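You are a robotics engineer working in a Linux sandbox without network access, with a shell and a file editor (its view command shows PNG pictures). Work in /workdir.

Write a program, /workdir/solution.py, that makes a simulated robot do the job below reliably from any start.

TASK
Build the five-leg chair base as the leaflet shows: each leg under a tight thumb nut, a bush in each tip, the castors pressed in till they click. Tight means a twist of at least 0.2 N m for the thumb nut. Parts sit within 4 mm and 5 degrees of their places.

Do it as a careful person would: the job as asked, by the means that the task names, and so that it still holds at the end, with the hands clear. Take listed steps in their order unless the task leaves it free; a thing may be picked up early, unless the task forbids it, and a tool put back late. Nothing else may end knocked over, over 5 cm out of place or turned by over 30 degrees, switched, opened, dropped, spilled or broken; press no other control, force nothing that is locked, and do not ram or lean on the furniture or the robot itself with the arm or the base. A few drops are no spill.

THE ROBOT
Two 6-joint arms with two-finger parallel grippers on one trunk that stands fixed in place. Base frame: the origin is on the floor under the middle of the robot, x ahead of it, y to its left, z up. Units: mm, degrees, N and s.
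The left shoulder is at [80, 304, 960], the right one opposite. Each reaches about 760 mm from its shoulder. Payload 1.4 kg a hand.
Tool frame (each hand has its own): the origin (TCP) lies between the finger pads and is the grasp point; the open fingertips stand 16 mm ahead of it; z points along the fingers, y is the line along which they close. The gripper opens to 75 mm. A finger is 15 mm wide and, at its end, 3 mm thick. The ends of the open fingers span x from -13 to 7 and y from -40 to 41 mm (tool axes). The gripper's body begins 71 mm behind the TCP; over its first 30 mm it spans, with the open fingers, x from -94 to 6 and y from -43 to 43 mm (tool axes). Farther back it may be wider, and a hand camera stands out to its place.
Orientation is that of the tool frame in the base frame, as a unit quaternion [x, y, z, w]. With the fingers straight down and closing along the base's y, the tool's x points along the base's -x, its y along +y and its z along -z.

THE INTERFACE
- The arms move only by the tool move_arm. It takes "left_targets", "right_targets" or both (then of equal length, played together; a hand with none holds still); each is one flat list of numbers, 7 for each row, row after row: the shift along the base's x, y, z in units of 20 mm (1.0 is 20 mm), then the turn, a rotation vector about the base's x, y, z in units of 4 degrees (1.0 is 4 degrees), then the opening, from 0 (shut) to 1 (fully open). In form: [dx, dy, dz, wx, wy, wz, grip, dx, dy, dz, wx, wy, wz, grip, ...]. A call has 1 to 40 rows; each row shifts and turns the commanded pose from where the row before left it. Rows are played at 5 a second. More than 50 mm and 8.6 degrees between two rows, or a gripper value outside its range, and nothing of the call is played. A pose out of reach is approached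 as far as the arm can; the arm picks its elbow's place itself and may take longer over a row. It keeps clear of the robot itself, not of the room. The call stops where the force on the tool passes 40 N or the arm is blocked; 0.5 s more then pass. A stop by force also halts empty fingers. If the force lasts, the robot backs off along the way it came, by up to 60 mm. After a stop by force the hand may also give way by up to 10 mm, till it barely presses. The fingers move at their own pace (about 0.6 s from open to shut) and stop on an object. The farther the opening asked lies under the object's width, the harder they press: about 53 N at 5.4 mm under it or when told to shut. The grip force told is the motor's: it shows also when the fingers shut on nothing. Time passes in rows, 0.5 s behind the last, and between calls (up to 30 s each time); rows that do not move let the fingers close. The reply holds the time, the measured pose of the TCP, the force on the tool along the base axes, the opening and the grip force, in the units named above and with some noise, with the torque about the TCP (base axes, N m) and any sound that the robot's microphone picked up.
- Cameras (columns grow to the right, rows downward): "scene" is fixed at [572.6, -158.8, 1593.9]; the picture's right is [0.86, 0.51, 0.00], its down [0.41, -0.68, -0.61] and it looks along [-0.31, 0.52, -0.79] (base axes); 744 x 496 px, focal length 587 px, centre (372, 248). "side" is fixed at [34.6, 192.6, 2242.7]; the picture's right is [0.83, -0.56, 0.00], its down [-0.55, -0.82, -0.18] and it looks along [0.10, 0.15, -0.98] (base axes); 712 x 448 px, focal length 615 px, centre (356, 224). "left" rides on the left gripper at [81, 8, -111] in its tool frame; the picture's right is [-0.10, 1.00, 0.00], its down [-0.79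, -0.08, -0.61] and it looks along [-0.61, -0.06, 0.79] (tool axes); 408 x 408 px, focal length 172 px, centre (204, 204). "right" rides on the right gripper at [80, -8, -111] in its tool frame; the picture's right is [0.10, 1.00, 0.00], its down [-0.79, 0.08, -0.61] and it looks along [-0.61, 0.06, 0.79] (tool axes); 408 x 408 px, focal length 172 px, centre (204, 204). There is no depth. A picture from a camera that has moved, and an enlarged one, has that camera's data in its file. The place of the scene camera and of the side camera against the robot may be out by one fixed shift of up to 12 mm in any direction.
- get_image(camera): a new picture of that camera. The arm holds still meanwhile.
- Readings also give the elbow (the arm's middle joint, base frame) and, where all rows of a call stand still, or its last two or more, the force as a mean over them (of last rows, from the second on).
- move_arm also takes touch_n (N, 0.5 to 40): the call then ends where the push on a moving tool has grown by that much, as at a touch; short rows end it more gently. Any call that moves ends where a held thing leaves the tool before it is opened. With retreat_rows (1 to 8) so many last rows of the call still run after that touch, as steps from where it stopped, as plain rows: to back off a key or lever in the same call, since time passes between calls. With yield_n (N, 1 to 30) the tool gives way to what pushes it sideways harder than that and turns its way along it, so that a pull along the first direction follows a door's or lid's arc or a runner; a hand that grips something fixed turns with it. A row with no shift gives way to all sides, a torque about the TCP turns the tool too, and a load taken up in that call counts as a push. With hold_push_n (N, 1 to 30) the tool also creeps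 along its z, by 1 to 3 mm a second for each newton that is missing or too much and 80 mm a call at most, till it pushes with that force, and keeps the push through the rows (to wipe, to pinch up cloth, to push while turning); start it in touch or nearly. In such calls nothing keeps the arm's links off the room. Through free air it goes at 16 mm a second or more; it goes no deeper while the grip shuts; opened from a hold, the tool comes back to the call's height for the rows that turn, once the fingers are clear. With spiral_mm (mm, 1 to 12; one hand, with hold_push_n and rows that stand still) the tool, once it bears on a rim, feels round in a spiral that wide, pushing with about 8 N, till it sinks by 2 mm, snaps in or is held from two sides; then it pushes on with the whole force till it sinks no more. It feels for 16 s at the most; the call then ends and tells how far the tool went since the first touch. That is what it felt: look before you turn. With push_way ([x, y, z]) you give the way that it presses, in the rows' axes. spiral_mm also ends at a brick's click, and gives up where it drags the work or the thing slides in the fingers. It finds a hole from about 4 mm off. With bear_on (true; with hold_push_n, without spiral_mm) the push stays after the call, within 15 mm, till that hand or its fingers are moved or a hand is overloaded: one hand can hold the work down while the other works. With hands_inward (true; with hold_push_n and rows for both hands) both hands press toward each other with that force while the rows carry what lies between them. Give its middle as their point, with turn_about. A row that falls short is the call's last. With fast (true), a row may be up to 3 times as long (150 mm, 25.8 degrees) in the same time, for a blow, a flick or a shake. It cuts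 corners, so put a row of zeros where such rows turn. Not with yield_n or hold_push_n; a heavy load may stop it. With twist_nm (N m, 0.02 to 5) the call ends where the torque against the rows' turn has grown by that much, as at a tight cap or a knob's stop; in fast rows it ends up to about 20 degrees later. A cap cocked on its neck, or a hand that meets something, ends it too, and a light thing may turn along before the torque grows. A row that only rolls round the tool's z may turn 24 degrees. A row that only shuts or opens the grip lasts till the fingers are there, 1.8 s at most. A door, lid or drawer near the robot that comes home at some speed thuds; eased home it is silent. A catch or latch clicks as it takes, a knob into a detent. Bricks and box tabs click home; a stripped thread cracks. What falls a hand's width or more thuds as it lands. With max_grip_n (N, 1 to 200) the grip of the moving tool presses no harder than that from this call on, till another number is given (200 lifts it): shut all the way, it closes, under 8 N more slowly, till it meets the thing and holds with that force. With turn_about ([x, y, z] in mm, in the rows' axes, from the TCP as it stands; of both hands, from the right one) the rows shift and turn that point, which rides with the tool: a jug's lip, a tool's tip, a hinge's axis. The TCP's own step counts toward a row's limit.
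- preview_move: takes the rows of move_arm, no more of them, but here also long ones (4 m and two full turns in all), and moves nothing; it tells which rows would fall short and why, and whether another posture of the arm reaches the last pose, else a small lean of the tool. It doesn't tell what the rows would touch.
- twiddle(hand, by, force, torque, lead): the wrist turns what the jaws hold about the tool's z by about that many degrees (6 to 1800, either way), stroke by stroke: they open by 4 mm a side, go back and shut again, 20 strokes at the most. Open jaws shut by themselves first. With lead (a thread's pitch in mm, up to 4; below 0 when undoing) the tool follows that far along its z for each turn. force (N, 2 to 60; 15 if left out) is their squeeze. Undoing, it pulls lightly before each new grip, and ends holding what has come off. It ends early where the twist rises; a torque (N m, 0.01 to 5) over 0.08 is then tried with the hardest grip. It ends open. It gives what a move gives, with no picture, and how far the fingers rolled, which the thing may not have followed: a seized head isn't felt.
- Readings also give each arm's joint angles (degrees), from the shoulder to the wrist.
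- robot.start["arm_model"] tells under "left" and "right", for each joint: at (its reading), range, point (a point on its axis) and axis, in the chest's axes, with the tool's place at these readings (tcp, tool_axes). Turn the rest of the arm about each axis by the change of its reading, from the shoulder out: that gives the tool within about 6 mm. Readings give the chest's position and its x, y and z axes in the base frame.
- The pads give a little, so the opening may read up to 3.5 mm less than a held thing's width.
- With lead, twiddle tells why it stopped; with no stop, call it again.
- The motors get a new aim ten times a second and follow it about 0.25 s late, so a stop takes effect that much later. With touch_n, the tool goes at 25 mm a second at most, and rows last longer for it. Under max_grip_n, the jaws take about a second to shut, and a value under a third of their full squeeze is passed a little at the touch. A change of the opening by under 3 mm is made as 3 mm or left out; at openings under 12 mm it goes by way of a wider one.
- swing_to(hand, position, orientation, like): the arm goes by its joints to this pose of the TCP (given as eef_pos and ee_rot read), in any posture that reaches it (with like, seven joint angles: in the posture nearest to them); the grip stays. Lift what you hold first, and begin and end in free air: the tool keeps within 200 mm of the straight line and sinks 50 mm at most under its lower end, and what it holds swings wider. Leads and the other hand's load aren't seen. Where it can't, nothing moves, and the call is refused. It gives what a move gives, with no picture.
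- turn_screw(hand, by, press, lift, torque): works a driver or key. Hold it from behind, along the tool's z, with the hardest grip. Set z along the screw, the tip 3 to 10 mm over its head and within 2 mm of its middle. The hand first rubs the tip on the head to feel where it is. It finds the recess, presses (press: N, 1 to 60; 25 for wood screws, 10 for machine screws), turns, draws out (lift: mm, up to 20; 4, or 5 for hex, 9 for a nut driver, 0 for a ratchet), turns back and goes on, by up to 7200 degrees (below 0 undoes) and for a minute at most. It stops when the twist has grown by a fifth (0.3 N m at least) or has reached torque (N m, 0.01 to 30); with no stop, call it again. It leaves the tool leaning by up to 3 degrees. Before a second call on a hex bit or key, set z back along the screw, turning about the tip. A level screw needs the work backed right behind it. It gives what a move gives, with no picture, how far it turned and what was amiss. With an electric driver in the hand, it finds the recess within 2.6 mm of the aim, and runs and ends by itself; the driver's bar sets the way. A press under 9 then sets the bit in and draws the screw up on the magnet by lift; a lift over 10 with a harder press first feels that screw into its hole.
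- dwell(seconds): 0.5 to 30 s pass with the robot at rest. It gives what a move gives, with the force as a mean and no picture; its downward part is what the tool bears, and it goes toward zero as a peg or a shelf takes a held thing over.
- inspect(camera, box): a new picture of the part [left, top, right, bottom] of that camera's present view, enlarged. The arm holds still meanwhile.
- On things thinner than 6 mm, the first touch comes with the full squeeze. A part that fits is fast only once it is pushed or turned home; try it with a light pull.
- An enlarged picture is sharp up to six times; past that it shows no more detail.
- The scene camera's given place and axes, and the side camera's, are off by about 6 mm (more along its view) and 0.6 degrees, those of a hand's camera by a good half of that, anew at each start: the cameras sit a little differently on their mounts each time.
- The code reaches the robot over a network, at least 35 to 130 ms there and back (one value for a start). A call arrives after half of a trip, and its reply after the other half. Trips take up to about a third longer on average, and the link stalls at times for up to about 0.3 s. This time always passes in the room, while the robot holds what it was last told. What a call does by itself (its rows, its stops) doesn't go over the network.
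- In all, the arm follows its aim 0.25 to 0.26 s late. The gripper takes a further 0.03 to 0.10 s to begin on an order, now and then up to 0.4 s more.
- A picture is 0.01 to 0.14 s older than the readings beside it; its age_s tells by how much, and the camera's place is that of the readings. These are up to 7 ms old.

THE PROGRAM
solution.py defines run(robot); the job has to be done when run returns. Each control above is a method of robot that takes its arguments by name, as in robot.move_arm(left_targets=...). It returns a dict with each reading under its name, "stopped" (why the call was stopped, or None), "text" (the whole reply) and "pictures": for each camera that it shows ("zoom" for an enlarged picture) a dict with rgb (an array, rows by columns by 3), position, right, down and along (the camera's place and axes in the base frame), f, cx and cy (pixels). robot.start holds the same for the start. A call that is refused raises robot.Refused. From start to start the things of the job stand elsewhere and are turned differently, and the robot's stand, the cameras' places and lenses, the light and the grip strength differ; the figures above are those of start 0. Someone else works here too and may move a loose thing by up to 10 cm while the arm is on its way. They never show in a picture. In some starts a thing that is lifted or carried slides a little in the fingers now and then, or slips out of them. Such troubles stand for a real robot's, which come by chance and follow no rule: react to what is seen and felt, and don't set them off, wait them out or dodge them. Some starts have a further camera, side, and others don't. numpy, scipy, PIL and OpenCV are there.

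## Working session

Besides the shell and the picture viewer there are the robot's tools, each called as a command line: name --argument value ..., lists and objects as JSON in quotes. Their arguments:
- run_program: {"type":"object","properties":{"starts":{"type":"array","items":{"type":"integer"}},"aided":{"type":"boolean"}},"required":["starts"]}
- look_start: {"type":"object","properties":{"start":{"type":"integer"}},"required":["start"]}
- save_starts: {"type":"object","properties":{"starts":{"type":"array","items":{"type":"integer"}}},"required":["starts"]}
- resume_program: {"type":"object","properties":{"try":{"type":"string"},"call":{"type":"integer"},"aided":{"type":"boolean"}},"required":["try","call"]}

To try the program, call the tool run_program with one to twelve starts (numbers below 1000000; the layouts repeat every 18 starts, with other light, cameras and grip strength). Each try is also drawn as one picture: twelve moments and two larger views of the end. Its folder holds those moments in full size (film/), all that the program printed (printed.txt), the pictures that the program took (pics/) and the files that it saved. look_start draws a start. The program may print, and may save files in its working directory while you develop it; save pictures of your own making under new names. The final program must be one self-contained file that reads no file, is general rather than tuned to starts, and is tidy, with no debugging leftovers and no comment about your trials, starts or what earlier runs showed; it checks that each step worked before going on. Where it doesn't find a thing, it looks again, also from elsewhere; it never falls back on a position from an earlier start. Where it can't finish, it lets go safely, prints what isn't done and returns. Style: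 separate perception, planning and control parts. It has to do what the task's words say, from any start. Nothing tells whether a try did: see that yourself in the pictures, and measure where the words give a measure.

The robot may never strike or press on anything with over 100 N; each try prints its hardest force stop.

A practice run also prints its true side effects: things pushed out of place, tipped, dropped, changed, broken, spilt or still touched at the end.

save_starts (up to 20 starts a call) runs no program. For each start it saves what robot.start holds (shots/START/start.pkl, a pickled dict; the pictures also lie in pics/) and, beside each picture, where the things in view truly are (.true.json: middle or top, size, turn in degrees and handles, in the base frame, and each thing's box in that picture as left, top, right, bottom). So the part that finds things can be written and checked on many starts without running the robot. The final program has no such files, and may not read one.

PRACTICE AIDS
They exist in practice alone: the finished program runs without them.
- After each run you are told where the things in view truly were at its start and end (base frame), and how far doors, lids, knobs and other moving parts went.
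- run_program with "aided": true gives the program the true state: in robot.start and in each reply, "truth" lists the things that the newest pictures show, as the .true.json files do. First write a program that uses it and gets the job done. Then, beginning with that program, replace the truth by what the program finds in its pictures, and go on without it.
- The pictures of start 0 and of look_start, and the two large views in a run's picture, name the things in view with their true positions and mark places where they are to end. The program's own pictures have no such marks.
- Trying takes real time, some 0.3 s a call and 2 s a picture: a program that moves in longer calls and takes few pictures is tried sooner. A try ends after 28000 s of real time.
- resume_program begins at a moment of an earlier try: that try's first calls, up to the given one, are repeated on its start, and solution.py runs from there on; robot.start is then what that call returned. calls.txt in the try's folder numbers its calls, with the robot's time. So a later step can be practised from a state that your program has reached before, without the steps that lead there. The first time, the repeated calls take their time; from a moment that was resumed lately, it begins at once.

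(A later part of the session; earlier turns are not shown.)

run_program --starts '[2,4,16,0,17,9]' --aided true

```text
start 2: the program ran to its end; ended at 2555 s after 1361 calls; force stops 2, the hardest at 44 N; side effects: star hub on the floor; star leg on the floor; star leg on the floor; star nut on the floor; picture: runs/033_start2/film.png
truly, at the start (base frame, mm): base hub middle [490.0, 200.0, 779.0], turned -90.0 degrees; base leg middle [345.0, 544.0, 760.0], turned -90.0 degrees; castor bush middle [303.0, -97.0, 760.0], turned -64.0 degrees; base leg middle [409.0, 544.0, 760.0], turned -90.0 degrees; castor bush middle [442.0, -122.0, 760.0], turned 122.0 degrees; base leg middle [473.0, 544.0, 760.0], turned -90.0 degrees; castor bush middle [483.0, -99.0, 760.0], turned -1.0 degrees; base leg middle [537.0, 544.0, 760.0], turned -90.0 degrees; castor bush middle [721.0, -126.0, 751.0], turned -5.0 degrees; base leg middle [619.0, 524.0, 760.0], turned -79.0 degrees; castor bush middle [659.0, -113.0, 760.0], turned 157.0 degrees; thumb nut middle [343.0, -41.0, 757.0], turned 128.0 degrees; braked castor middle [263.0, -369.0, 762.0], turned 173.0 degrees; thumb nut middle [408.0, -38.0, 757.0], turned -60.0 degrees; braked castor middle [416.0, -180.0, 788.0], turned 0.0 degrees; thumb nut middle [502.0, -26.0, 757.0], turned -1.0 degrees
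truly, at the end (base frame, mm): base hub middle [300.0, 869.0, 34.0], turned -140.0 degrees; base leg middle [327.0, 728.0, 11.0], turned -57.0 degrees; castor bush middle [303.0, -97.0, 760.0], turned -64.0 degrees; base leg middle [175.0, 908.0, 32.0], turned 166.0 degrees; castor bush middle [442.0, -122.0, 760.0], turned 122.0 degrees; base leg middle [473.0, 544.0, 760.0], turned -90.0 degrees; castor bush middle [483.0, -98.0, 760.0], turned -1.0 degrees; base leg middle [537.0, 544.0, 760.0], turned -90.0 degrees; castor bush middle [721.0, -126.0, 751.0], turned -5.0 degrees; base leg middle [618.0, 525.0, 760.0], turned -79.0 degrees; castor bush middle [659.0, -113.0, 760.0], turned 157.0 degrees; thumb nut middle [520.0, 186.0, 763.0], turned -9.0 degrees; braked castor middle [263.0, -369.0, 762.0], turned 173.0 degrees; thumb nut middle [232.0, 894.0, 10.0], turned 45.0 degrees; braked castor middle [415.0, -180.0, 788.0], turned 0.0 degrees; thumb nut middle [432.0, 234.0, 757.0], turned 45.0 degrees
trouble: the leg does not sink into its channel
trouble: the leg does not sink into its channel
trouble: the nut has slid in the fingers
trouble: the left arm was stopped in row 10 (left hand): the force on the tool passed its limit at 44 N (the readings are from after the stop); the commanded pose is now the measured one
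trouble: the left arm was stopped in row 10 (left hand): the force on the tool passed its limit at 44 N (the readings are from after the stop); the commanded pose is now the measured one
trouble: the nut slipped out of the fingers
trouble: the fingers missed the nut on its stud
trouble: the nut is not on its stud
trouble: the fingers missed the nut on its stud
trouble: the nut is not on its stud
trouble: the nut is not where it was
trouble: the fingers missed the nut on its stud
trouble: the nut is not on its stud
trouble: the hand met something on its way down
trouble: the fingers missed the nut on its stud
trouble: the nut is not on its stud
trouble: the fingers missed the nut on its stud
trouble: the nut is not on its stud
trouble: the nut is not where it was
trouble: the nut is not where it was
trouble: the nut is not where it was
trouble: the nut is not where it was
trouble: the nut is not where it was
trouble: the nut is not where it was
trouble: the nut is not where it was
trouble: the nut is not where it was
trouble: the nut is not where it was
trouble: the nut is not where it was
trouble: the nut is not where it was
trouble: the nut is not where it was
trouble: the nut is not where it was
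trouble: the nut is not where it was
trouble: the nut is not where it was
not done: 3 of the five leg parts
not done: 5 of the five nut parts
not done: 5 of the five bush parts
not done: 5 of the five castor parts

start 4: the program ran to its end; ended at 3112 s after 2472 calls; force stops 2, the hardest at 40 N; side effects: star leg is still touched; picture: runs/033_start4/film.png
truly, at the start (base frame, mm): base hub middle [490.0, 200.0, 779.0], turned -90.0 degrees; base leg middle [345.0, 544.0, 760.0], turned -90.0 degrees; castor bush middle [325.0, -110.0, 760.0], turned -90.0 degrees; base leg middle [409.0, 544.0, 760.0], turned -90.0 degrees; castor bush middle [374.0, -96.0, 760.0], turned 12.0 degrees; base leg middle [473.0, 544.0, 760.0], turned -90.0 degrees; castor bush middle [483.0, -130.0, 760.0], turned -59.0 degrees; base leg middle [537.0, 544.0, 760.0], turned -90.0 degrees; castor bush middle [548.0, -25.0, 760.0], turned 98.0 degrees; base leg middle [601.0, 544.0, 760.0], turned -90.0 degrees; castor bush middle [636.0, -29.0, 760.0], turned 71.0 degrees; thumb nut middle [325.0, -50.0, 757.0], turned -90.0 degrees; braked castor middle [340.0, -180.0, 788.0], turned 0.0 degrees; thumb nut middle [379.0, -38.0, 757.0], turned 83.0 degrees; braked castor middle [447.0, -213.0, 777.0], turned 40.0 degrees; thumb nut middle [477.0, -50.0, 757.0], turned -90.0 degrees
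truly, at the end (base frame, mm): base hub middle [437.0, 215.0, 779.0], turned -94.0 degrees; base leg middle [407.0, 478.0, 760.0], turned 29.0 degrees; castor bush middle [325.0, -110.0, 760.0], turned -90.0 degrees; base leg middle [331.0, 223.0, 786.0], turned 176.0 degrees; castor bush middle [374.0, -96.0, 760.0], turned 12.0 degrees; base leg middle [584.0, 137.0, 778.0], turned -18.0 degrees; castor bush middle [483.0, -130.0, 760.0], turned -59.0 degrees; base leg middle [340.0, 522.0, 760.0], turned 39.0 degrees; castor bush middle [548.0, -25.0, 760.0], turned 98.0 degrees; base leg middle [178.0, 476.0, 1026.0], turned -126.0 degrees; castor bush middle [636.0, -29.0, 760.0], turned 71.0 degrees; thumb nut middle [325.0, -50.0, 757.0], turned -90.0 degrees; braked castor middle [339.0, -182.0, 788.0], turned -5.0 degrees; thumb nut middle [379.0, -38.0, 757.0], turned 83.0 degrees; braked castor middle [444.0, -215.0, 773.0], turned 45.0 degrees; thumb nut middle [477.0, -50.0, 757.0], turned -90.0 degrees
trouble: the leg is not where it was
trouble: the leg does not sink into its channel
trouble: the leg does not sink into its channel
trouble: the leg does not sit at its place
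trouble: the leg does not find its way in
trouble: the leg does not find its way in
trouble: the leg does not find its way in
trouble: the leg does not find its way in
trouble: the leg does not find its way in
trouble: the leg does not find its way in
trouble: the leg does not find its way in
trouble: the leg does not find its way in
trouble: the left arm was stopped in row 3 (left hand): the force on the tool passed its limit at 40 N (the readings are from after the stop); the commanded pose is now the measured one
trouble: the leg slipped out of the fingers
trouble: the leg does not find its way in
trouble: the hand met something on its way down
trouble: the leg does not find its way in
trouble: the hand met something on its way down
trouble: the hand met something on its way down
trouble: the leg did not stay where it was put
trouble: the leg does not show in the fingers
trouble: the hand met something on its way down
trouble: the hand met something on its way down
trouble: the hand met something on its way down
trouble: the hand met something on its way down
gave up the hands do not get clear
not done: 4 of the five leg parts
not done: 5 of the five nut parts
not done: 5 of the five bush parts
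not done: 5 of the five castor parts

start 16: the program ran to its end; ended at 570 s after 377 calls; force stops 0; side effects: none; picture: runs/033_start16/film.png
truly, at the start (base frame, mm): base hub middle [540.0, 150.0, 779.0], turned -90.0 degrees; base leg middle [395.0, 494.0, 760.0], turned -90.0 degrees; castor bush middle [375.0, -160.0, 760.0], turned -90.0 degrees; base leg middle [468.0, 473.0, 760.0], turned 95.0 degrees; castor bush middle [429.0, -142.0, 760.0], turned 43.0 degrees; base leg middle [523.0, 494.0, 760.0], turned -90.0 degrees; castor bush middle [530.0, -186.0, 760.0], turned 94.0 degrees; base leg middle [587.0, 494.0, 760.0], turned -90.0 degrees; castor bush middle [694.0, -83.0, 760.0], turned 91.0 degrees; base leg middle [651.0, 494.0, 760.0], turned -90.0 degrees; castor bush middle [653.0, -129.0, 760.0], turned 178.0 degrees; thumb nut middle [375.0, -100.0, 757.0], turned -90.0 degrees; braked castor middle [499.0, -370.0, 762.0], turned -131.0 degrees; thumb nut middle [437.0, -80.0, 757.0], turned 22.0 degrees; braked castor middle [466.0, -230.0, 788.0], turned 0.0 degrees; thumb nut middle [517.0, -95.0, 757.0], turned -58.0 degrees
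truly, at the end (base frame, mm): base hub middle [440.0, 183.0, 779.0], turned -92.0 degrees; base leg middle [442.0, 425.0, 760.0], turned -60.0 degrees; castor bush middle [375.0, -160.0, 760.0], turned -90.0 degrees; base leg middle [546.0, 110.0, 786.0], turned -38.0 degrees; castor bush middle [429.0, -142.0, 760.0], turned 43.0 degrees; base leg middle [523.0, 494.0, 760.0], turned -90.0 degrees; castor bush middle [530.0, -186.0, 760.0], turned 94.0 degrees; base leg middle [587.0, 494.0, 760.0], turned -90.0 degrees; castor bush middle [694.0, -83.0, 760.0], turned 91.0 degrees; base leg middle [651.0, 494.0, 760.0], turned -90.0 degrees; castor bush middle [653.0, -129.0, 760.0], turned 178.0 degrees; thumb nut middle [375.0, -100.0, 757.0], turned -90.0 degrees; braked castor middle [499.0, -370.0, 762.0], turned -131.0 degrees; thumb nut middle [437.0, -80.0, 757.0], turned 22.0 degrees; braked castor middle [466.0, -230.0, 788.0], turned 0.0 degrees; thumb nut middle [517.0, -95.0, 757.0], turned -58.0 degrees
trouble: the leg does not sink into its channel
trouble: the leg does not sink into its channel
gave up there is no room to put a part down
not done: 4 of the five leg parts
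not done: 5 of the five nut parts
not done: 5 of the five bush parts
not done: 5 of the five castor parts

start 0: the program ran to its end; ended at 3014 s after 2182 calls; force stops 0; side effects: star leg is still touched; picture: runs/033_start0/film.png
truly, at the start (base frame, mm): base hub middle [241.0, 523.0, 779.0], turned -45.0 degrees; base leg middle [-105.0, 664.0, 760.0], turned -45.0 degrees; castor bush middle [343.0, 187.0, 760.0], turned -45.0 degrees; base leg middle [-74.0, 743.0, 760.0], turned -40.0 degrees; castor bush middle [467.0, 316.0, 760.0], turned -121.0 degrees; base leg middle [-15.0, 755.0, 760.0], turned -45.0 degrees; castor bush middle [441.0, 258.0, 760.0], turned -156.0 degrees; base leg middle [30.0, 800.0, 760.0], turned -45.0 degrees; castor bush middle [555.0, 477.0, 760.0], turned 115.0 degrees; base leg middle [76.0, 845.0, 760.0], turned -45.0 degrees; castor bush middle [462.0, 378.0, 760.0], turned 104.0 degrees; thumb nut middle [301.0, 230.0, 757.0], turned -45.0 degrees; braked castor middle [383.0, 83.0, 773.0], turned 125.0 degrees; thumb nut middle [354.0, 283.0, 757.0], turned -45.0 degrees; braked castor middle [457.0, 202.0, 788.0], turned 45.0 degrees; thumb nut middle [408.0, 337.0, 757.0], turned -45.0 degrees
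truly, at the end (base frame, mm): base hub middle [277.0, 564.0, 779.0], turned -43.0 degrees; base leg middle [-43.0, 607.0, 760.0], turned -73.0 degrees; castor bush middle [342.0, 185.0, 760.0], turned -45.0 degrees; base leg middle [-140.0, 661.0, 760.0], turned -75.0 degrees; castor bush middle [466.0, 314.0, 760.0], turned -121.0 degrees; base leg middle [82.0, 509.0, 760.0], turned -74.0 degrees; castor bush middle [439.0, 256.0, 760.0], turned -156.0 degrees; base leg middle [299.0, 690.0, 786.0], turned 83.0 degrees; castor bush middle [554.0, 475.0, 760.0], turned 115.0 degrees; base leg middle [187.0, 519.0, 1005.0], turned -124.0 degrees; castor bush middle [460.0, 376.0, 760.0], turned 104.0 degrees; thumb nut middle [299.0, 228.0, 757.0], turned -45.0 degrees; braked castor middle [381.0, 77.0, 772.0], turned 121.0 degrees; thumb nut middle [355.0, 282.0, 757.0], turned -44.0 degrees; braked castor middle [457.0, 198.0, 788.0], turned 38.0 degrees; thumb nut middle [407.0, 335.0, 757.0], turned -45.0 degrees
trouble: the leg has slid in the fingers
trouble: the leg has slid in the fingers
trouble: the leg has slid in the fingers
trouble: the leg has slid in the fingers
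trouble: the leg has slid in the fingers
trouble: the leg has slid in the fingers
trouble: the hand met something on its way down
trouble: the leg has slid in the fingers
trouble: the leg has slid in the fingers
trouble: the leg has slid in the fingers
trouble: the leg has slid in the fingers
trouble: the leg has slid in the fingers
trouble: the leg has slid in the fingers
trouble: the leg does not show in the fingers
trouble: the leg does not show in the fingers
trouble: the leg does not show in the fingers
trouble: the leg has slid in the fingers
trouble: the leg does not sink into its channel
trouble: the leg does not sink into its channel
trouble: the leg does not sink into its channel
trouble: the leg does not find its way in
trouble: the leg is not where it was
trouble: the leg has slid in the fingers
trouble: the leg has slid in the fingers
trouble: the leg has slid in the fingers
trouble: the hand met something on its way down
trouble: the hand met something on its way down
trouble: the hand met something on its way down
trouble: the hand met something on its way down
gave up the hands do not get clear
not done: 4 of the five leg parts
not done: 5 of the five nut parts
not done: 5 of the five bush parts
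not done: 5 of the five castor parts

start 17: the program ran to its end; ended at 7998 s after 6150 calls; force stops 0; side effects: none; picture: runs/033_start17/film.png
truly, at the start (base frame, mm): base hub middle [392.0, 252.0, 779.0], turned 3.0 degrees; base leg middle [295.0, 594.0, 760.0], turned -90.0 degrees; castor bush middle [242.0, -47.0, 760.0], turned -154.0 degrees; base leg middle [359.0, 594.0, 760.0], turned -90.0 degrees; castor bush middle [351.0, -60.0, 760.0], turned -90.0 degrees; base leg middle [415.0, 589.0, 760.0], turned 80.0 degrees; castor bush middle [439.0, -43.0, 760.0], turned 165.0 degrees; base leg middle [487.0, 594.0, 760.0], turned -90.0 degrees; castor bush middle [704.0, -16.0, 751.0], turned -106.0 degrees; base leg middle [551.0, 594.0, 760.0], turned -90.0 degrees; castor bush middle [548.0, -55.0, 760.0], turned 107.0 degrees; thumb nut middle [288.0, -3.0, 757.0], turned -16.0 degrees; braked castor middle [296.0, -225.0, 762.0], turned -118.0 degrees; thumb nut middle [375.0, 13.0, 757.0], turned -58.0 degrees; braked castor middle [366.0, -130.0, 788.0], turned 0.0 degrees; thumb nut middle [427.0, 0.0, 757.0], turned -90.0 degrees
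truly, at the end (base frame, mm): base hub middle [429.0, 266.0, 779.0], turned 2.0 degrees; base leg middle [318.0, 239.0, 786.0], turned -160.0 degrees; castor bush middle [283.0, 611.0, 760.0], turned 87.0 degrees; base leg middle [361.0, 595.0, 760.0], turned -90.0 degrees; castor bush middle [253.0, 216.0, 792.0], turned -89.0 degrees; base leg middle [543.0, 245.0, 786.0], turned -17.0 degrees; castor bush middle [412.0, 447.0, 760.0], turned 49.0 degrees; base leg middle [489.0, 595.0, 760.0], turned -90.0 degrees; castor bush middle [704.0, -16.0, 751.0], turned -106.0 degrees; base leg middle [553.0, 595.0, 760.0], turned -90.0 degrees; castor bush middle [423.0, 397.0, 760.0], turned 58.0 degrees; thumb nut middle [289.0, -2.0, 757.0], turned -16.0 degrees; braked castor middle [296.0, -225.0, 762.0], turned -118.0 degrees; thumb nut middle [374.0, 259.0, 805.0], turned -45.0 degrees; braked castor middle [367.0, -137.0, 788.0], turned -22.0 degrees; thumb nut middle [485.0, 262.0, 805.0], turned 164.0 degrees
trouble: the leg does not sink into its channel
trouble: the leg does not sink into its channel
trouble: the leg does not sink into its channel
trouble: the leg does not sink into its channel
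trouble: the bush does not sit at its place
trouble: the bush does not find its way in
trouble: the bush does not find its way in
trouble: the bush does not find its way in
trouble: the bush does not find its way in
trouble: the bush does not find its way in
trouble: the bush does not find its way in
trouble: the bush does not find its way in
trouble: the bush does not find its way in
trouble: the bush does not find its way in
trouble: the bush does not find its way in
trouble: the bush does not find its way in
trouble: the bush does not find its way in
trouble: the bush does not find its way in
trouble: the bush does not find its way in
trouble: the bush does not find its way in
trouble: the bush does not find its way in
trouble: the bush does not find its way in
trouble: the bush does not find its way in
trouble: the bush does not find its way in
trouble: the bush does not find its way in
trouble: the bush does not find its way in
trouble: the bush does not find its way in
trouble: the bush does not find its way in
trouble: the bush does not find its way in
trouble: the bush does not find its way in
trouble: the bush does not find its way in
trouble: the bush does not find its way in
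trouble: the bush does not find its way in
trouble: the bush does not find its way in
not done: 3 of the five leg parts
not done: 3 of the five nut parts
not done: 5 of the five bush parts
not done: 5 of the five castor parts

start 9: the program ran to its end; ended at 1801 s after 950 calls; force stops 0; side effects: none; picture: runs/033_start9/film.png
truly, at the start (base frame, mm): base hub middle [490.0, 200.0, 779.0], turned -90.0 degrees; base leg middle [345.0, 544.0, 760.0], turned -90.0 degrees; castor bush middle [325.0, -110.0, 760.0], turned -90.0 degrees; base leg middle [409.0, 544.0, 760.0], turned -90.0 degrees; castor bush middle [401.0, -110.0, 760.0], turned -90.0 degrees; base leg middle [474.0, 535.0, 760.0], turned 106.0 degrees; castor bush middle [456.0, -133.0, 760.0], turned -141.0 degrees; base leg middle [537.0, 544.0, 760.0], turned -90.0 degrees; castor bush middle [671.0, -27.0, 760.0], turned 23.0 degrees; base leg middle [601.0, 544.0, 760.0], turned -90.0 degrees; castor bush middle [561.0, -98.0, 760.0], turned 70.0 degrees; thumb nut middle [325.0, -50.0, 757.0], turned -90.0 degrees; braked castor middle [552.0, -279.0, 758.0], turned -13.0 degrees; thumb nut middle [401.0, -50.0, 757.0], turned -90.0 degrees; braked castor middle [416.0, -180.0, 788.0], turned 0.0 degrees; thumb nut middle [477.0, -50.0, 757.0], turned -90.0 degrees
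truly, at the end (base frame, mm): base hub middle [463.0, 205.0, 779.0], turned -90.0 degrees; base leg middle [345.0, 544.0, 760.0], turned -90.0 degrees; castor bush middle [289.0, 206.0, 792.0], turned 141.0 degrees; base leg middle [358.0, 205.0, 786.0], turned -180.0 degrees; castor bush middle [628.0, 95.0, 792.0], turned -53.0 degrees; base leg middle [573.0, 136.0, 786.0], turned -36.0 degrees; castor bush middle [456.0, -133.0, 760.0], turned -141.0 degrees; base leg middle [537.0, 544.0, 760.0], turned -90.0 degrees; castor bush middle [671.0, -27.0, 760.0], turned 23.0 degrees; base leg middle [601.0, 544.0, 760.0], turned -90.0 degrees; castor bush middle [561.0, -98.0, 760.0], turned 70.0 degrees; thumb nut middle [418.0, 205.0, 805.0], turned -70.0 degrees; braked castor middle [475.0, 70.0, 779.0], turned -32.0 degrees; thumb nut middle [523.0, 171.0, 805.0], turned -77.0 degrees; braked castor middle [427.0, -13.0, 767.0], turned -128.0 degrees; thumb nut middle [477.0, -50.0, 757.0], turned -90.0 degrees
trouble: the leg does not sink into its channel
trouble: the leg does not sink into its channel
trouble: the bush does not find its way in
trouble: the hand met something on its way down
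trouble: the castor does not show in the fingers
trouble: the castor did not stay where it was put
not done: 3 of the five leg parts
not done: 3 of the five nut parts
not done: 3 of the five bush parts
not done: 5 of the five castor parts
```

```bash
cd /workdir; ls; ls runs | tail -20; wc -l m/*.py; tail -5 v/mon.txt
```

```text
build.py
cmd.py
dev.py
devrun.py
ed.py
exp1.py
exp2.py
exp3.py
exp4.py
fit1.pkl
fit1.py
fit2.pkl
fit2.py
fit3.py
fit4.py
fit5.py
fit6.py
jl.py
kinfit.py
last.sh
m
mon.sh
mont.py
p1.py
p2.py
pics
rt.py
runs
shots
show.py
solution.py
src
start0
t1.py
t10.py
t11.py
t12.py
t2.py
t3.py
t4.py
t5.py
t6.py
t7.py
t8.py
t9.py
tab.py
v
x
029_start28
029_start29
029_start30
029_start31
029_start32
029_start33
029_start34
029_start35
030_start2
030_start4
031_start2
031_start4
032_start2
032_start4
033_start0
033_start16
033_start17
033_start2
033_start4
033_start9
    17 m/00_head.py
   104 m/10_geometry.py
   400 m/20_models.py
    68 m/25_errors.py
   306 m/30_vision.py
    64 m/35_search.py
   271 m/40_parts.py
    76 m/45_scene.py
    81 m/50_space.py
   326 m/55_grasps.py
   222 m/60_control.py
   224 m/70_looking.py
   309 m/75_skills.py
   103 m/80_job.py
  2571 total
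21:35:35 16/0  free 3618
21:36:35  free 3544
21:37:35  free 3611
21:38:35  free 3612
21:39:35  free 3654
```

```bash
cd /workdir; cat m/60_control.py
```

```text
# =============================================================================
# Control
# =============================================================================

class Arm:
    """One arm: its readings, its true pose and its moves.

    Friction makes a joint trail its command by LAG, and load by a bias that is
    learnt on the way, so every path is played with that much lead. Steps too small
    for that are made by short kicks of the command.
    """

    LAG = np.array([0.33, 1.3, 0.75, 0.62, 0.57, 0.53])
    KICK_YIELD = np.array([0.6, 0.5, 0.65, 0.35, 0.33, 0.4])
    STIFFNESS = np.array([80.0, 80.0, 80.0, 10.0, 10.0, 10.0])      # N m / rad
    ROW_SHIFT, ROW_TURN, MAX_ROWS = 48.0, 8.3, 40

    def __init__(self, robot, side, picture):
        self.robot, self.side, self.lens = robot, side, Lens(picture)
        self.take_readings(robot.start)
        self.command, self.grip = forward(side, self.joints), self.width
        self.errors = ArmErrors(side, inverse(self.command) @ stated_camera_pose(picture))
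        self.sense, self.correction = np.zeros(6), np.eye(4)
        self.bias = np.array([0.0, -0.3, 0.0, 0.0, 0.0, 0.0])
        self.kick_threshold = np.outer([1.7, 1.7], self.LAG)
        self.load, self.hold = None, None       # the part in the fingers and its pose in the tool frame
        self.clicked = False

    # ---- readings and true poses

    def take_readings(self, reply):
        joints, position, quaternion, force, moment = (
            np.array(reply[f"{self.side}_{name}"], float)
            for name in ("joint angles", "eef_pos", "ee_rot", "contact_force", "moment"))
        joints = np.delete(joints, 2)
        pose = make_pose(position, Rotation.from_quat(quaternion).as_matrix())
        weights = np.array([1.0, 1.0, 1.0, 0.5, 0.5, 0.5])
        slopes = jacobian(self.side, joints) * weights[:, None]
        miss = difference(pose, forward(self.side, joints)) * weights
        self.joints = joints + np.linalg.solve(slopes.T @ slopes + np.eye(6), slopes.T @ miss)
        self.force, self.moment = force, moment
        self.width, self.squeeze = reply[f"{self.side}_grip_width"], reply[f"{self.side}_finger_force"]

    def tool_at(self, joints):
        return self.correction @ self.errors.links(joints, self.sense)[-1]

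    @property
    def tool(self):
        return self.tool_at(self.joints)

    def joints_for(self, tool):
        return within_limits(self.errors.joints_for(inverse(self.correction) @ tool))

    def correct(self, camera):
        """Takes the camera's fitted pose as the truth round about here."""
        self.correction = camera.pose @ inverse(self.tool @ self.errors.mount()) @ self.correction

    def points(self):
        """Points on the hand and on what it holds (tool frame)."""
        load = transform(self.hold, self.load.shape.points[::3]) if self.load else np.zeros((0, 3))
        return np.r_[finger_points(self.width), hand_points(self.side, self.width), load]

    # ---- pictures

    def view(self, picture, camera=None):
        """A view of this arm's camera, in which the hand itself is hidden."""
        view = View(picture, camera or Camera(self.tool @ self.errors.mount()))
        for corners in hand_hulls(self.width):
            view.hide(transform(view.camera.pose @ inverse(self.errors.mount()), corners), 1.0)
        return view

    def picture(self):
        return self.robot.get_image(camera=self.side)["pictures"][self.side]

    def look(self):
        return self.view(self.picture())

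    def look_at(self, point, radius, camera=None):
        """An enlarged view round a point, or None where the camera does not cover it."""
        camera = camera or Camera(self.tool @ self.errors.mount())
        box = self.lens.box_round(transform(inverse(camera.pose), point), radius)
        return box and self.view(self.robot.inspect(camera=self.side, box=box)["pictures"]["zoom"], camera)

    # ---- moves

    def call(self, name, **options):
        reply = getattr(self.robot, name)(**options)
        self.take_readings(reply)
        self.clicked |= any(sound in reply["text"].partition("heard")[2] for sound in ("snap", "click"))
        return reply

    def send(self, commands, grip=None, **options):
        """Plays commanded joint angles, a row for each; returns why the arm was stopped, if it was."""
        self.grip = float(np.clip(self.grip if grip is None else grip, 0, FULL_OPENING))
        rows = []
        for goal in forward(self.side, commands):
            step, self.command = difference(goal, self.command), goal
            count = int(max(length(step[:3]) / self.ROW_SHIFT, length(step[3:]) / self.ROW_TURN)) + 1
            rows += [np.r_[step[:3] / 20 / count, step[3:] / 4 / count, self.grip / FULL_OPENING]] * count
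        for first in range(0, len(rows), self.MAX_ROWS):
            targets = np.concatenate(rows[first:first + self.MAX_ROWS]).tolist()
            stopped = self.call("move_arm", **{f"{self.side}_targets": targets}, **options)["stopped"]
            if stopped:
                self.anchor()
                if self.load and "left the tool" in stopped:
                    raise Trouble(f"the {self.load.kind} slipped out of the fingers")
                return stopped
        return None

    def anchor(self):
        """Sets the command anew to where the arm is, as a stop leaves it unknown."""
        goal, self.command = forward(self.side, within_limits(self.joints + self.bias)), forward(self.side, self.joints)
        self.call("swing_to", hand=self.side, position=goal[:3, 3].tolist(), like=np.insert(self.joints, 2, 0).tolist(),
                  orientation=Rotation.from_matrix(goal[:3, :3]).as_quat().tolist())
        self.command = goal

    def lead(self, force, point=None):
        """How far the joints' commands must run ahead for a point on the tool (base frame) to push so."""
        return np.degrees(np.degrees(jacobian(self.side, self.joints, point)[:3].T @ force) / 1000 / self.STIFFNESS)

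    def go(self, path, grip=None, rest=2, force=None, again=True):
        """Moves along a path of joint readings; one through free air (with no force) refines the bias."""
        commands, joints, run = [], self.joints, np.zeros(6)
        ahead = self.bias + (0 if force is None else self.lead(force))
        for target in path:
            step, joints = target - joints, target
            self.sense = np.clip(self.sense + step / 0.1, -1, 1)
            run = np.where(run * step < 0, 0, run) + step
            commands.append(target + ahead + self.LAG * np.clip(run / 0.1, -1, 1))
        stopped = self.send(commands + commands[-1:] * rest, grip)
        if stopped and again and self.joints[2] < STRETCHED:
            self.go(path[length(path - self.joints).argmin():], grip, rest, force, False)
        elif stopped:
            raise Trouble(f"the {self.side} arm was {stopped}")
        elif force is None and rest >= 2:
            self.bias = self.bias + 0.4 * (abs(run) > 1.2) * np.clip(joints - self.joints, -0.8, 0.8)

    def lift(self, height, step=8.0):
        self.go(self.line(raised(self.errors, self.tool, height), step))

    def push(self, goal, force, point=None, stir=0.0):
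        """Aims for a goal close by, and pushes with that force besides; stir is a level force that goes once round."""
        joints = self.joints_for(goal)
        ways = np.sign(joints - self.joints) * (abs(joints - self.joints) > 0.3)
        self.sense = np.where(ways, ways, self.sense)
        turns = np.arange(0, 406, 45.0) if stir else []
        forces = [force + transform(turn_z(turn), [stir, 0, 0]) for turn in turns] + [force] * 3
        return self.send([joints + self.bias + self.LAG * ways + self.lead(each, point) for each in forces])

    def set_grip(self, grip, rows=3, **options):
        """Opens or shuts the fingers while the joints are left at ease."""
        return self.send([self.joints + self.bias] * rows, grip, **options)

    def line(self, goal, step=12.0):
        """Joint readings along the straight line from the tool's true pose to the goal."""
        start = self.tool
        way = difference(goal, start)
        count = int(max(length(way[:3]), 4 * length(way[3:])) / step) + 1
        joints = self.joints_for(np.array([blend(start, goal, k / count) for k in range(count + 1)]))
        sense = np.clip(self.sense + (joints[-1] - joints[0]) / 0.1, -1, 1)
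        return joints[1:] + ArmErrors.BACKLASH * sense

    def kick(self, steps):
        """Shifts joints by fractions of a degree, and learns how hard a kick that takes."""
        before, ways, kicked = self.joints, (steps > 0).astype(int), np.flatnonzero(steps)
        ease = before + self.bias
        push = np.sign(steps) * self.kick_threshold[ways, np.arange(6)] + steps / self.KICK_YIELD
        self.send([ease, ease + push, ease])
        moved = self.joints - before
        short = np.sign(steps) * (steps - moved) / self.KICK_YIELD
        self.kick_threshold[ways[kicked], kicked] += 0.5 * np.clip(short, -0.6, 0.6)[kicked]
        self.kick_threshold = np.clip(self.kick_threshold, 0.7 * self.LAG, 4 * self.LAG)
        self.sense = np.clip(self.sense + np.where(steps != 0, moved, 0) / 0.1, -1, 1)

    def dip_angle(self, point, height):
        """The turn of the shoulder alone that takes a point (tool frame) to that height."""
        angle = 0.0
        for _ in range(3):
            joints = self.joints + angle * np.eye(6)[1]
            place = transform(self.tool_at(joints), point)
            angle += (height - place[2]) / jacobian(self.side, joints, place)[2, 1]
        return angle

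    def dip(self, point, height, push=0.0):
        """Lowers or lifts by the shoulder alone, so that the other joints stay exactly put."""
        angle = self.dip_angle(point, height)
        lead = np.sign(angle) * self.LAG[1] + self.lead(-push * UP)[1]
        ease, count = self.joints + self.bias, int(abs(angle) / 0.6) + 1
        turns = np.r_[lead * 0.7, lead + np.linspace(0, angle, count + 1)[1:], lead + angle]
        self.sense[1] = np.sign(angle)
        self.send(ease + turns[:, None] * np.eye(6)[1])

    def settle(self, point, height, tolerance=1.2):
        """Dips, with more lead each time, till the point is at that height; returns how far over it the point stays."""
        extra = 0.0
        for _ in range(4):
            self.dip(point, height - extra)
            miss = transform(self.tool, point)[2] - height
            if abs(miss) < tolerance:
                break
            extra += np.clip(0.9 * miss, -4, 4)
        return miss

    def trim(self, goal, point, tolerance, yaw_matters=True):
        """Kicks the joints till a dip would take the point (tool frame) to its place at the goal; returns how often."""
        target = transform(goal, point)
        for kicks in range(7):
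            joints = self.joints + self.dip_angle(point, target[2]) * np.eye(6)[1]
            tool = self.tool_at(joints)
            miss = np.r_[target - transform(tool, point), difference(goal, tool)[3:]]
            weights = np.array([1, 1, 10, 0.4, 0.4, 0.6 * yaw_matters + 0.01])
            coarse = length(miss[:2]) > 2.5 or length(miss[3:] * weights[3:]) > 0.7
            if length(miss[:2]) < tolerance and not coarse:
                break
            costs = np.array([0.3, 0.01, 0.6, 0.2, 0.2, 0.3] if coarse else [1e3, 0.01, 1e3, 0.2, 0.2, 1e3])
            slopes = jacobian(self.side, joints, transform(tool, point)) * weights[:, None]
            steps = np.linalg.solve(slopes.T @ slopes + np.diag(costs ** 2), slopes.T @ (miss * weights))
            steps[1] = 0
            self.kick(np.where(abs(steps) > [0.06, 1, 0.15, 0.03, 0.04, 0.15], np.clip(0.85 * steps, -0.8, 0.8), 0))
        return kicks
```

```bash
cd /workdir; cat m/75_skills.py
```

```text
# =============================================================================
# Control: handling the parts
# =============================================================================

FULL_GRIP, LIGHT_GRIP = 200, 14     # N
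TIGHT = 0.5                         # N m as the motors read it, which leaves room for their friction
PITCH = 1.25
# How deep a part must sink past the rim to count as in, and where to peck: along the camera's view and across it.
WELL_IN = {"leg": 8.0, "nut": 2.6, "bush": 7.0, "castor": 8.0}
PECKS = [[(0, 0), (1.5, 0), (-1.5, 0), (0, 1.5), (0, -1.5)],
         [(0, 0), (3, 0), (-3, 0), (1.5, 1.8), (1.5, -1.8), (-1.5, 1.8), (-1.5, -1.8)]]
NUT_GRASP = 19.5                    # height of the TCP over the foot of a nut that is being turned


class Fitter:
    """Picks parts up, puts them down and fits them; each step is checked, and a failed one raises Trouble."""

    def __init__(self, shop):
        self.shop, self.scene = shop, shop.scene

    # ---- loose parts

    def _approach(self, move):
        """Looks at the part from over the move's first tool pose; returns how it lies off the plan, if not by much."""
        arm, part, planned = move.arm, move.part, move.part.pose
        tips = transform(move.tools[0], finger_points(move.opening))[:, 2].min()
        self.shop.travel(arm, raised(arm.errors, move.tools[0], part.points()[:, 2].max() - tips + 16), move.opening)
        if not self.shop.recheck(arm, part):
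            raise Trouble(f"the {part.kind} is not where it was")
        offset = difference(part.pose, planned)
        return part.pose @ inverse(planned) if length(offset[:3]) < 6 and length(offset[3:]) < 8 else None

    @staticmethod
    def _lower(arm, tool, point):
        """Takes the tool straight down to a pose, with the least error at that point (tool frame)."""
        arm.go(arm.line(shift(z=3) @ tool, 6))
        if arm.force[2] < 13:
            arm.trim(tool, point, 1.2)
            if arm.settle(point, transform(tool, point)[2]) < 4.5:
                return
        raise Trouble("the hand met something on its way down")

    def take(self, pick):
        """Picks a part up; False if it lies so differently that the pick must be planned anew."""
        arm, part, motion = pick.arm, pick.part, self._approach(pick)
        if motion is None:
            return False
        self._lower(arm, motion @ pick.tools[0], pick.pinch)
        arm.set_grip(0, max_grip_n=FULL_GRIP)
        if not -5 < arm.width - pick.width < 8:
            raise Trouble(f"the fingers missed the {part.kind}")
        as_it_lay = inverse(arm.tool) @ part.pose @ pick.twin
        slip = difference(as_it_lay @ inverse(pick.hold) @ shift(*pick.pinch), shift(*pick.pinch))
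        squared = nudge(slip * [1, 0, 1, 0, 1, 0], pick.pinch) @ pick.hold
        self.scene.loose.remove(part)
        arm.load, arm.hold = part, squared
        arm.lift(32, 5)
        views, _ = self.shop.observe(arm, spots=[self.shop.load_spot(arm)])
        self.shop.measure_hold(arm, views, guesses=[squared, shift(y=-slip[1]) @ as_it_lay])
        return True

    def _let_go(self, arm, lift):
        part, part.pose = arm.load, arm.tool @ arm.hold
        arm.set_grip(0, 2)
        arm.load = None
        arm.set_grip(arm.width + (10 if part in self.scene.fitted.values() else 16))
        arm.lift(lift)

    def put_down(self, arm, pose):
        part = arm.load
        self.shop.travel(arm, shift(z=16) @ pose @ inverse(arm.hold))
        views, _ = self.shop.observe(arm, spots=[self.shop.load_spot(arm)])
        self.shop.measure_hold(arm, views, 0.0)
        self._lower(arm, pose @ inverse(arm.hold), transform(arm.hold, MIDDLES[part.kind]))
        self.scene.loose.append(part)
        self._let_go(arm, 40)
        if not self.shop.recheck(arm, part):
            raise Trouble(f"the {part.kind} did not stay where it was put")

    def get_clear(self, arm):
        """Takes the hand up from wherever it is, and puts down what it still holds."""
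        arm.anchor()
        if arm.load:
            arm.set_grip(0, max_grip_n=FULL_GRIP)
            arm.load = arm.load if arm.width > 5 else None
        if not arm.load:
            arm.set_grip(arm.width + 12)
        arm.lift(max(self.scene.level + 110 - arm.tool[2, 3], 15))
        if arm.load:
            views, _ = self.shop.observe(arm, spots=[self.shop.load_spot(arm)])
            self.shop.measure_hold(arm, views, 0.0)
            self.put_down(arm, Planner(self.scene, [arm], arm.load.kind, [], True).destination(arm)[1])

    def drag(self, drag):
        """Bears lightly on a part with the shut fingertips and pulls it along."""
        arm, part, motion = drag.arm, drag.part, self._approach(drag)
        if motion is None:
            return
        start = shift(*transform(motion, middle(part)) - middle(part)) @ drag.tools[0]
        way, tip = drag.tools[-1, :3, 3] - drag.tools[0, :3, 3], FINGERTIP * UP
        arm.go(arm.line(shift(z=4) @ start, 5))
        arm.trim(start, tip, 1.5, False)
        arm.dip(tip, transform(start, tip)[2] - 2, push=3)
        arm.go(arm.line(shift(*way) @ arm.tool, 3), force=1.5 * unit(way) - 3 * UP)
        part.pose = shift(*way) @ part.pose
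        arm.lift(30)
        if not self.shop.recheck(arm, part):
            raise Trouble(f"the {part.kind} did not follow the fingers")

    # ---- the hub

    def shift_hub(self, arm, way):
        """Slides the hub with its jig by its ring, pulling no harder than it takes."""
        scene, shop = self.scene, self.shop
        shop.travel(arm, shift(z=35) @ hub_grasp(scene, arm), 70)
        shop.observe(arm, {scene.hub: sliding(3, 1)}, [(scene.hub.position + 45 * UP, 60)])
        self._lower(arm, hub_grasp(scene, arm), 12 * UP)
        arm.set_grip(0, max_grip_n=FULL_GRIP)
        start, force = arm.tool, 4.0
        for _ in range(30):
            rest = (start[:3, 3] + way - arm.tool[:3, 3]) * [1, 1, 0]
            if rest @ unit(way) < 8 or arm.width < 50:
                break
            aim = shift(*way - rest + 8 * unit(rest)) @ start
            if arm.push(aim, force * (unit(rest) + UP), transform(aim, 12 * UP)):
                break
            if length((start[:3, 3] + way - arm.tool[:3, 3])[:2]) > length(rest) - 3:
                force += 2
        arm.set_grip(0, 2)
        scene.carry(shift(*(arm.tool[:3, 3] - start[:3, 3]) * [1, 1, 0]))
        arm.set_grip(70)
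        arm.lift(60)
        shop.relocate_hub(arm)

    # ---- fitting

    def fit(self, arm, place, pose):
        """Brings the part in the fingers home at a place; pose is the one of its twins that suits the hand."""
        scene, part = self.scene, arm.load
        kind, twin = part.kind, inverse(scene.seat(part.kind, place)) @ pose

        def goal(height):
            return shift(z=height) @ scene.seat(kind, place) @ twin @ inverse(arm.hold)

        self.shop.travel(arm, goal(ENTRY[kind] + 16))
        self._enter(arm, place, goal)
        if kind == "nut":
            scene.fitted[kind, place], arm.load = part, None
            scene.slack.add(place)
            return self._screw_down(arm, place)
        if self._sink(arm, place, goal, RELEASE[kind], 3, 3 * (kind == "leg")) > 3.5 and kind == "leg":
            raise Trouble("the leg does not sink into its channel")
        if kind == "castor":
            self._press_home(arm, place, goal)
        scene.fitted[kind, place] = part
        self._let_go(arm, 30 + 20 * (kind == "castor"))
        self._verify(arm, kind, place)

    def _height(self, arm, place):
        """How far the tip of the part in the fingers is above where it is to end."""
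        kind = arm.load.kind
        return (transform(arm.tool @ arm.hold, TIPS[kind]) - transform(self.scene.seat(kind, place), TIPS[kind]))[2]

    def _line_up(self, arm, place, goal, first_hold):
        """Brings the part in the fingers, by sight, to just over its stud or hole."""
        kind = arm.load.kind
        for _ in range(4):
            self.shop.watch_seat(arm, kind, place)
            slid = difference(inverse(arm.hold), inverse(first_hold))
            if length(slid[:3]) > 8 or length(slid[3:]) > 9:
                raise Trouble(f"the {kind} has slid in the fingers")
            tip, target = transform(arm.hold, TIPS[kind]), goal(ENTRY[kind])
            miss = transform(target, tip) - transform(arm.tool, tip)
            if length(miss[:2]) > 6 or miss[2] < -9:
                arm.go(arm.line(shift(z=5) @ target, 4))
                continue
            if miss[2] > -2:
                arm.settle(tip, transform(target, tip)[2] + 4, 2)
            if arm.trim(target, tip, 0.8, kind == "leg") < 2:
                return

    def _enter(self, arm, place, goal):
        """Feels for the way in with light pecks, first where the camera has it and then round about."""
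        kind, first_hold = arm.load.kind, arm.hold
        for pecks in PECKS:
            self._line_up(arm, place, goal, first_hold)
            tip = transform(arm.hold, TIPS[kind])
            sight = heading(transform(arm.tool, tip) - (arm.tool @ arm.errors.mount())[:3, 3])
            for along, across in pecks:
                target = shift(*transform(turn_z(sight), [along, across, 0])) @ goal(ENTRY[kind])
                rim = transform(target, tip)[2]
                arm.trim(target, tip, 0.7, kind == "leg")
                arm.dip(tip, rim - 3, push=2)
                inside_at = ENTRY[kind] - WELL_IN[kind]
                if self._sink(arm, place, goal, inside_at, 2, 0) < inside_at:
                    return
                arm.settle(tip, rim + 4, 2.5)
        raise Trouble(f"the {kind} does not find its way in")

    def _sink(self, arm, place, goal, height, force, stirs):
        """Pushes the part gently down to that height, stirring harder each time it catches; returns its height."""
        catches, now = 0, self._height(arm, place)
        while now > height + 0.8 * (stirs > 0) and catches <= stirs:
            tip = transform(arm.tool @ arm.hold, TIPS[arm.load.kind])
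            step = 3 if stirs == 0 else 6
            arm.push(goal(max(now - step, -1)), -(force + catches) * UP, tip if arm.load.kind != "leg" else None, 1.5 * catches)
            before, now = now, self._height(arm, place)
            catches += (now > before - 1) * (1 + 3 * (now < 3))
        return now

    def _press_home(self, arm, place, goal):
        """Presses a castor in ever harder till it clicks."""
        arm.clicked = False
        for force in (6, 11, 16, 20, 24, 28, 32, 36, 40, 44):
            arm.push(goal(-1), -force * UP, (arm.tool @ arm.hold)[:3, 3])
            if arm.clicked:
                return
        raise Trouble("the castor does not click")

    def _verify(self, arm, kind, place):
        """Checks that a part that was let go sits at its seat; one that sits elsewhere counts as loose again."""
        scene, part = self.scene, self.scene.fitted[kind, place]
        part.pose = scene.seat(kind, place)
        spreads = {"leg": [1, 1, 0.1, 0.1, 0.1, 1.5], "castor": [0.5, 0.5, 3, 1, 1, 5]}.get(kind, [0.5, 0.5, 3, 0, 0, 0])
        fit = self.shop.watch_seat(arm, kind, place, {part: np.diag(spreads)})
        offset = difference(part.pose, scene.seat(kind, place))
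        if fit.support(part) < 0.5 or length(offset[:3]) > 3.5:
            del scene.fitted[kind, place]
            scene.loose += [part] if fit.support(part) >= 0.5 else []
            raise Trouble(f"the {kind} does not sit at its place")
        if kind != "leg":
            part.pose = scene.seat(kind, place)

    # ---- nuts

    def _nut_hand(self, arm, place, height, roll):
        """Tool poses for turning a nut whose foot is at that height over its seat."""
        seat = self.scene.seat("nut", place)[:3, 3]
        return (shift(*seat + (height + NUT_GRASP) * UP) @ turn_z(heading(seat - shoulder(arm.side)) + roll)
                @ FINGERS_DOWN @ shift(-Grasps.PAD_MIDDLE))

    def _regrip(self, arm, place, height, roll, grip):
        arm.set_grip(38, 2)
        now = hand_roll(arm.side, arm.tool)
        rolls = np.linspace(now, roll, int(abs(roll - now) / 8) + 2)[1:]
        arm.go(arm.joints_for(self._nut_hand(arm, place, height, rolls)))
        arm.set_grip(0, max_grip_n=grip)
        if not 20 < arm.width < 30:
            raise Trouble("the fingers missed the nut on its stud")

    def _stroke(self, arm, place, sink=0.0):
        """Turns the nut down as far as the wrist goes, and returns by how much it should have sunk."""
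        stud, start = self.scene.seat("nut", place)[:3, 3], arm.tool
        angle = STROKE + hand_roll(arm.side, start)
        travel = angle / 360 * PITCH
        tools = [shift(z=-(travel + sink) * share) @ about_upright(stud, -angle * share) @ start
                 for share in np.linspace(0, 1, int(abs(angle) / 8) + 2)[1:]]
        arm.go(arm.joints_for(np.array(tools)), force=np.zeros(3))
        return travel

    def _screw_down(self, arm, place, height=8.0):
        """Runs a nut down with a light grip, which slips when it bears, and tightens it with a hard one."""
        nut, twists = self.scene.fitted["nut", place], []
        nut.pose = shift(z=height) @ self.scene.seat("nut", place)
        arm.set_grip(0, max_grip_n=LIGHT_GRIP)
        while height > -1.5:
            height -= self._stroke(arm, place, 2.0 * (not twists))
            twists.append(arm.moment[2])
            if len(twists) > 2 and height < 3.5 and twists[-1] > np.median(twists[:-1]) + 0.09:
                break
            self._regrip(arm, place, max(height, 0), STROKE, LIGHT_GRIP)
        self._tighten(arm, place)
        arm.set_grip(0, 2)
        arm.set_grip(40)
        arm.lift(30)
        self.scene.slack.discard(place)
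        self._verify(arm, "nut", place)

    def _tighten(self, arm, place):
        stud = self.scene.seat("nut", place)[:3, 3]
        for _ in range(8):
            self._regrip(arm, place, 0, 30, FULL_GRIP)
            for lead in itertools.chain((3, 5, 7, 8, 9), itertools.repeat(10, 10)):
                arm.send([arm.joints_for(about_upright(stud, -lead) @ arm.tool) + arm.bias] * 4)
                if arm.moment[2] > TIGHT and lead >= 7:
                    return
                if hand_roll(arm.side, arm.tool) < -60:
                    break
        raise Trouble("the nut does not get tight")

    def resume_nut(self, arm, place):
        """Goes on with a nut that was left slack on its stud."""
        scene, nut = self.scene, self.scene.fitted["nut", place]
        self.shop.travel(arm, self._nut_hand(arm, place, 35, STROKE), 38)
        rated = []
        for height in (0, 3, 6, 9):
            views, _ = self.shop.observe(arm, spots=[(nut.position, 30)]) if not rated else (views, None)
            pose = shift(z=height) @ scene.seat("nut", place)
            rated.append(fit_part(views[-1:], "nut", pose, np.diag([0.5, 0.5, 2, 0, 0, 0]), scene.bodies()))
        found = most_telling(rated)
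        if found.support < 0.5:
            scene.slack.discard(place)
            del scene.fitted["nut", place]
            raise Trouble("the nut is not on its stud")
        height = max(found.position[2] - scene.seat("nut", place)[2, 3], 0)
        self._lower(arm, self._nut_hand(arm, place, height, STROKE), 9 * UP)
        self._screw_down(arm, place, height)
```

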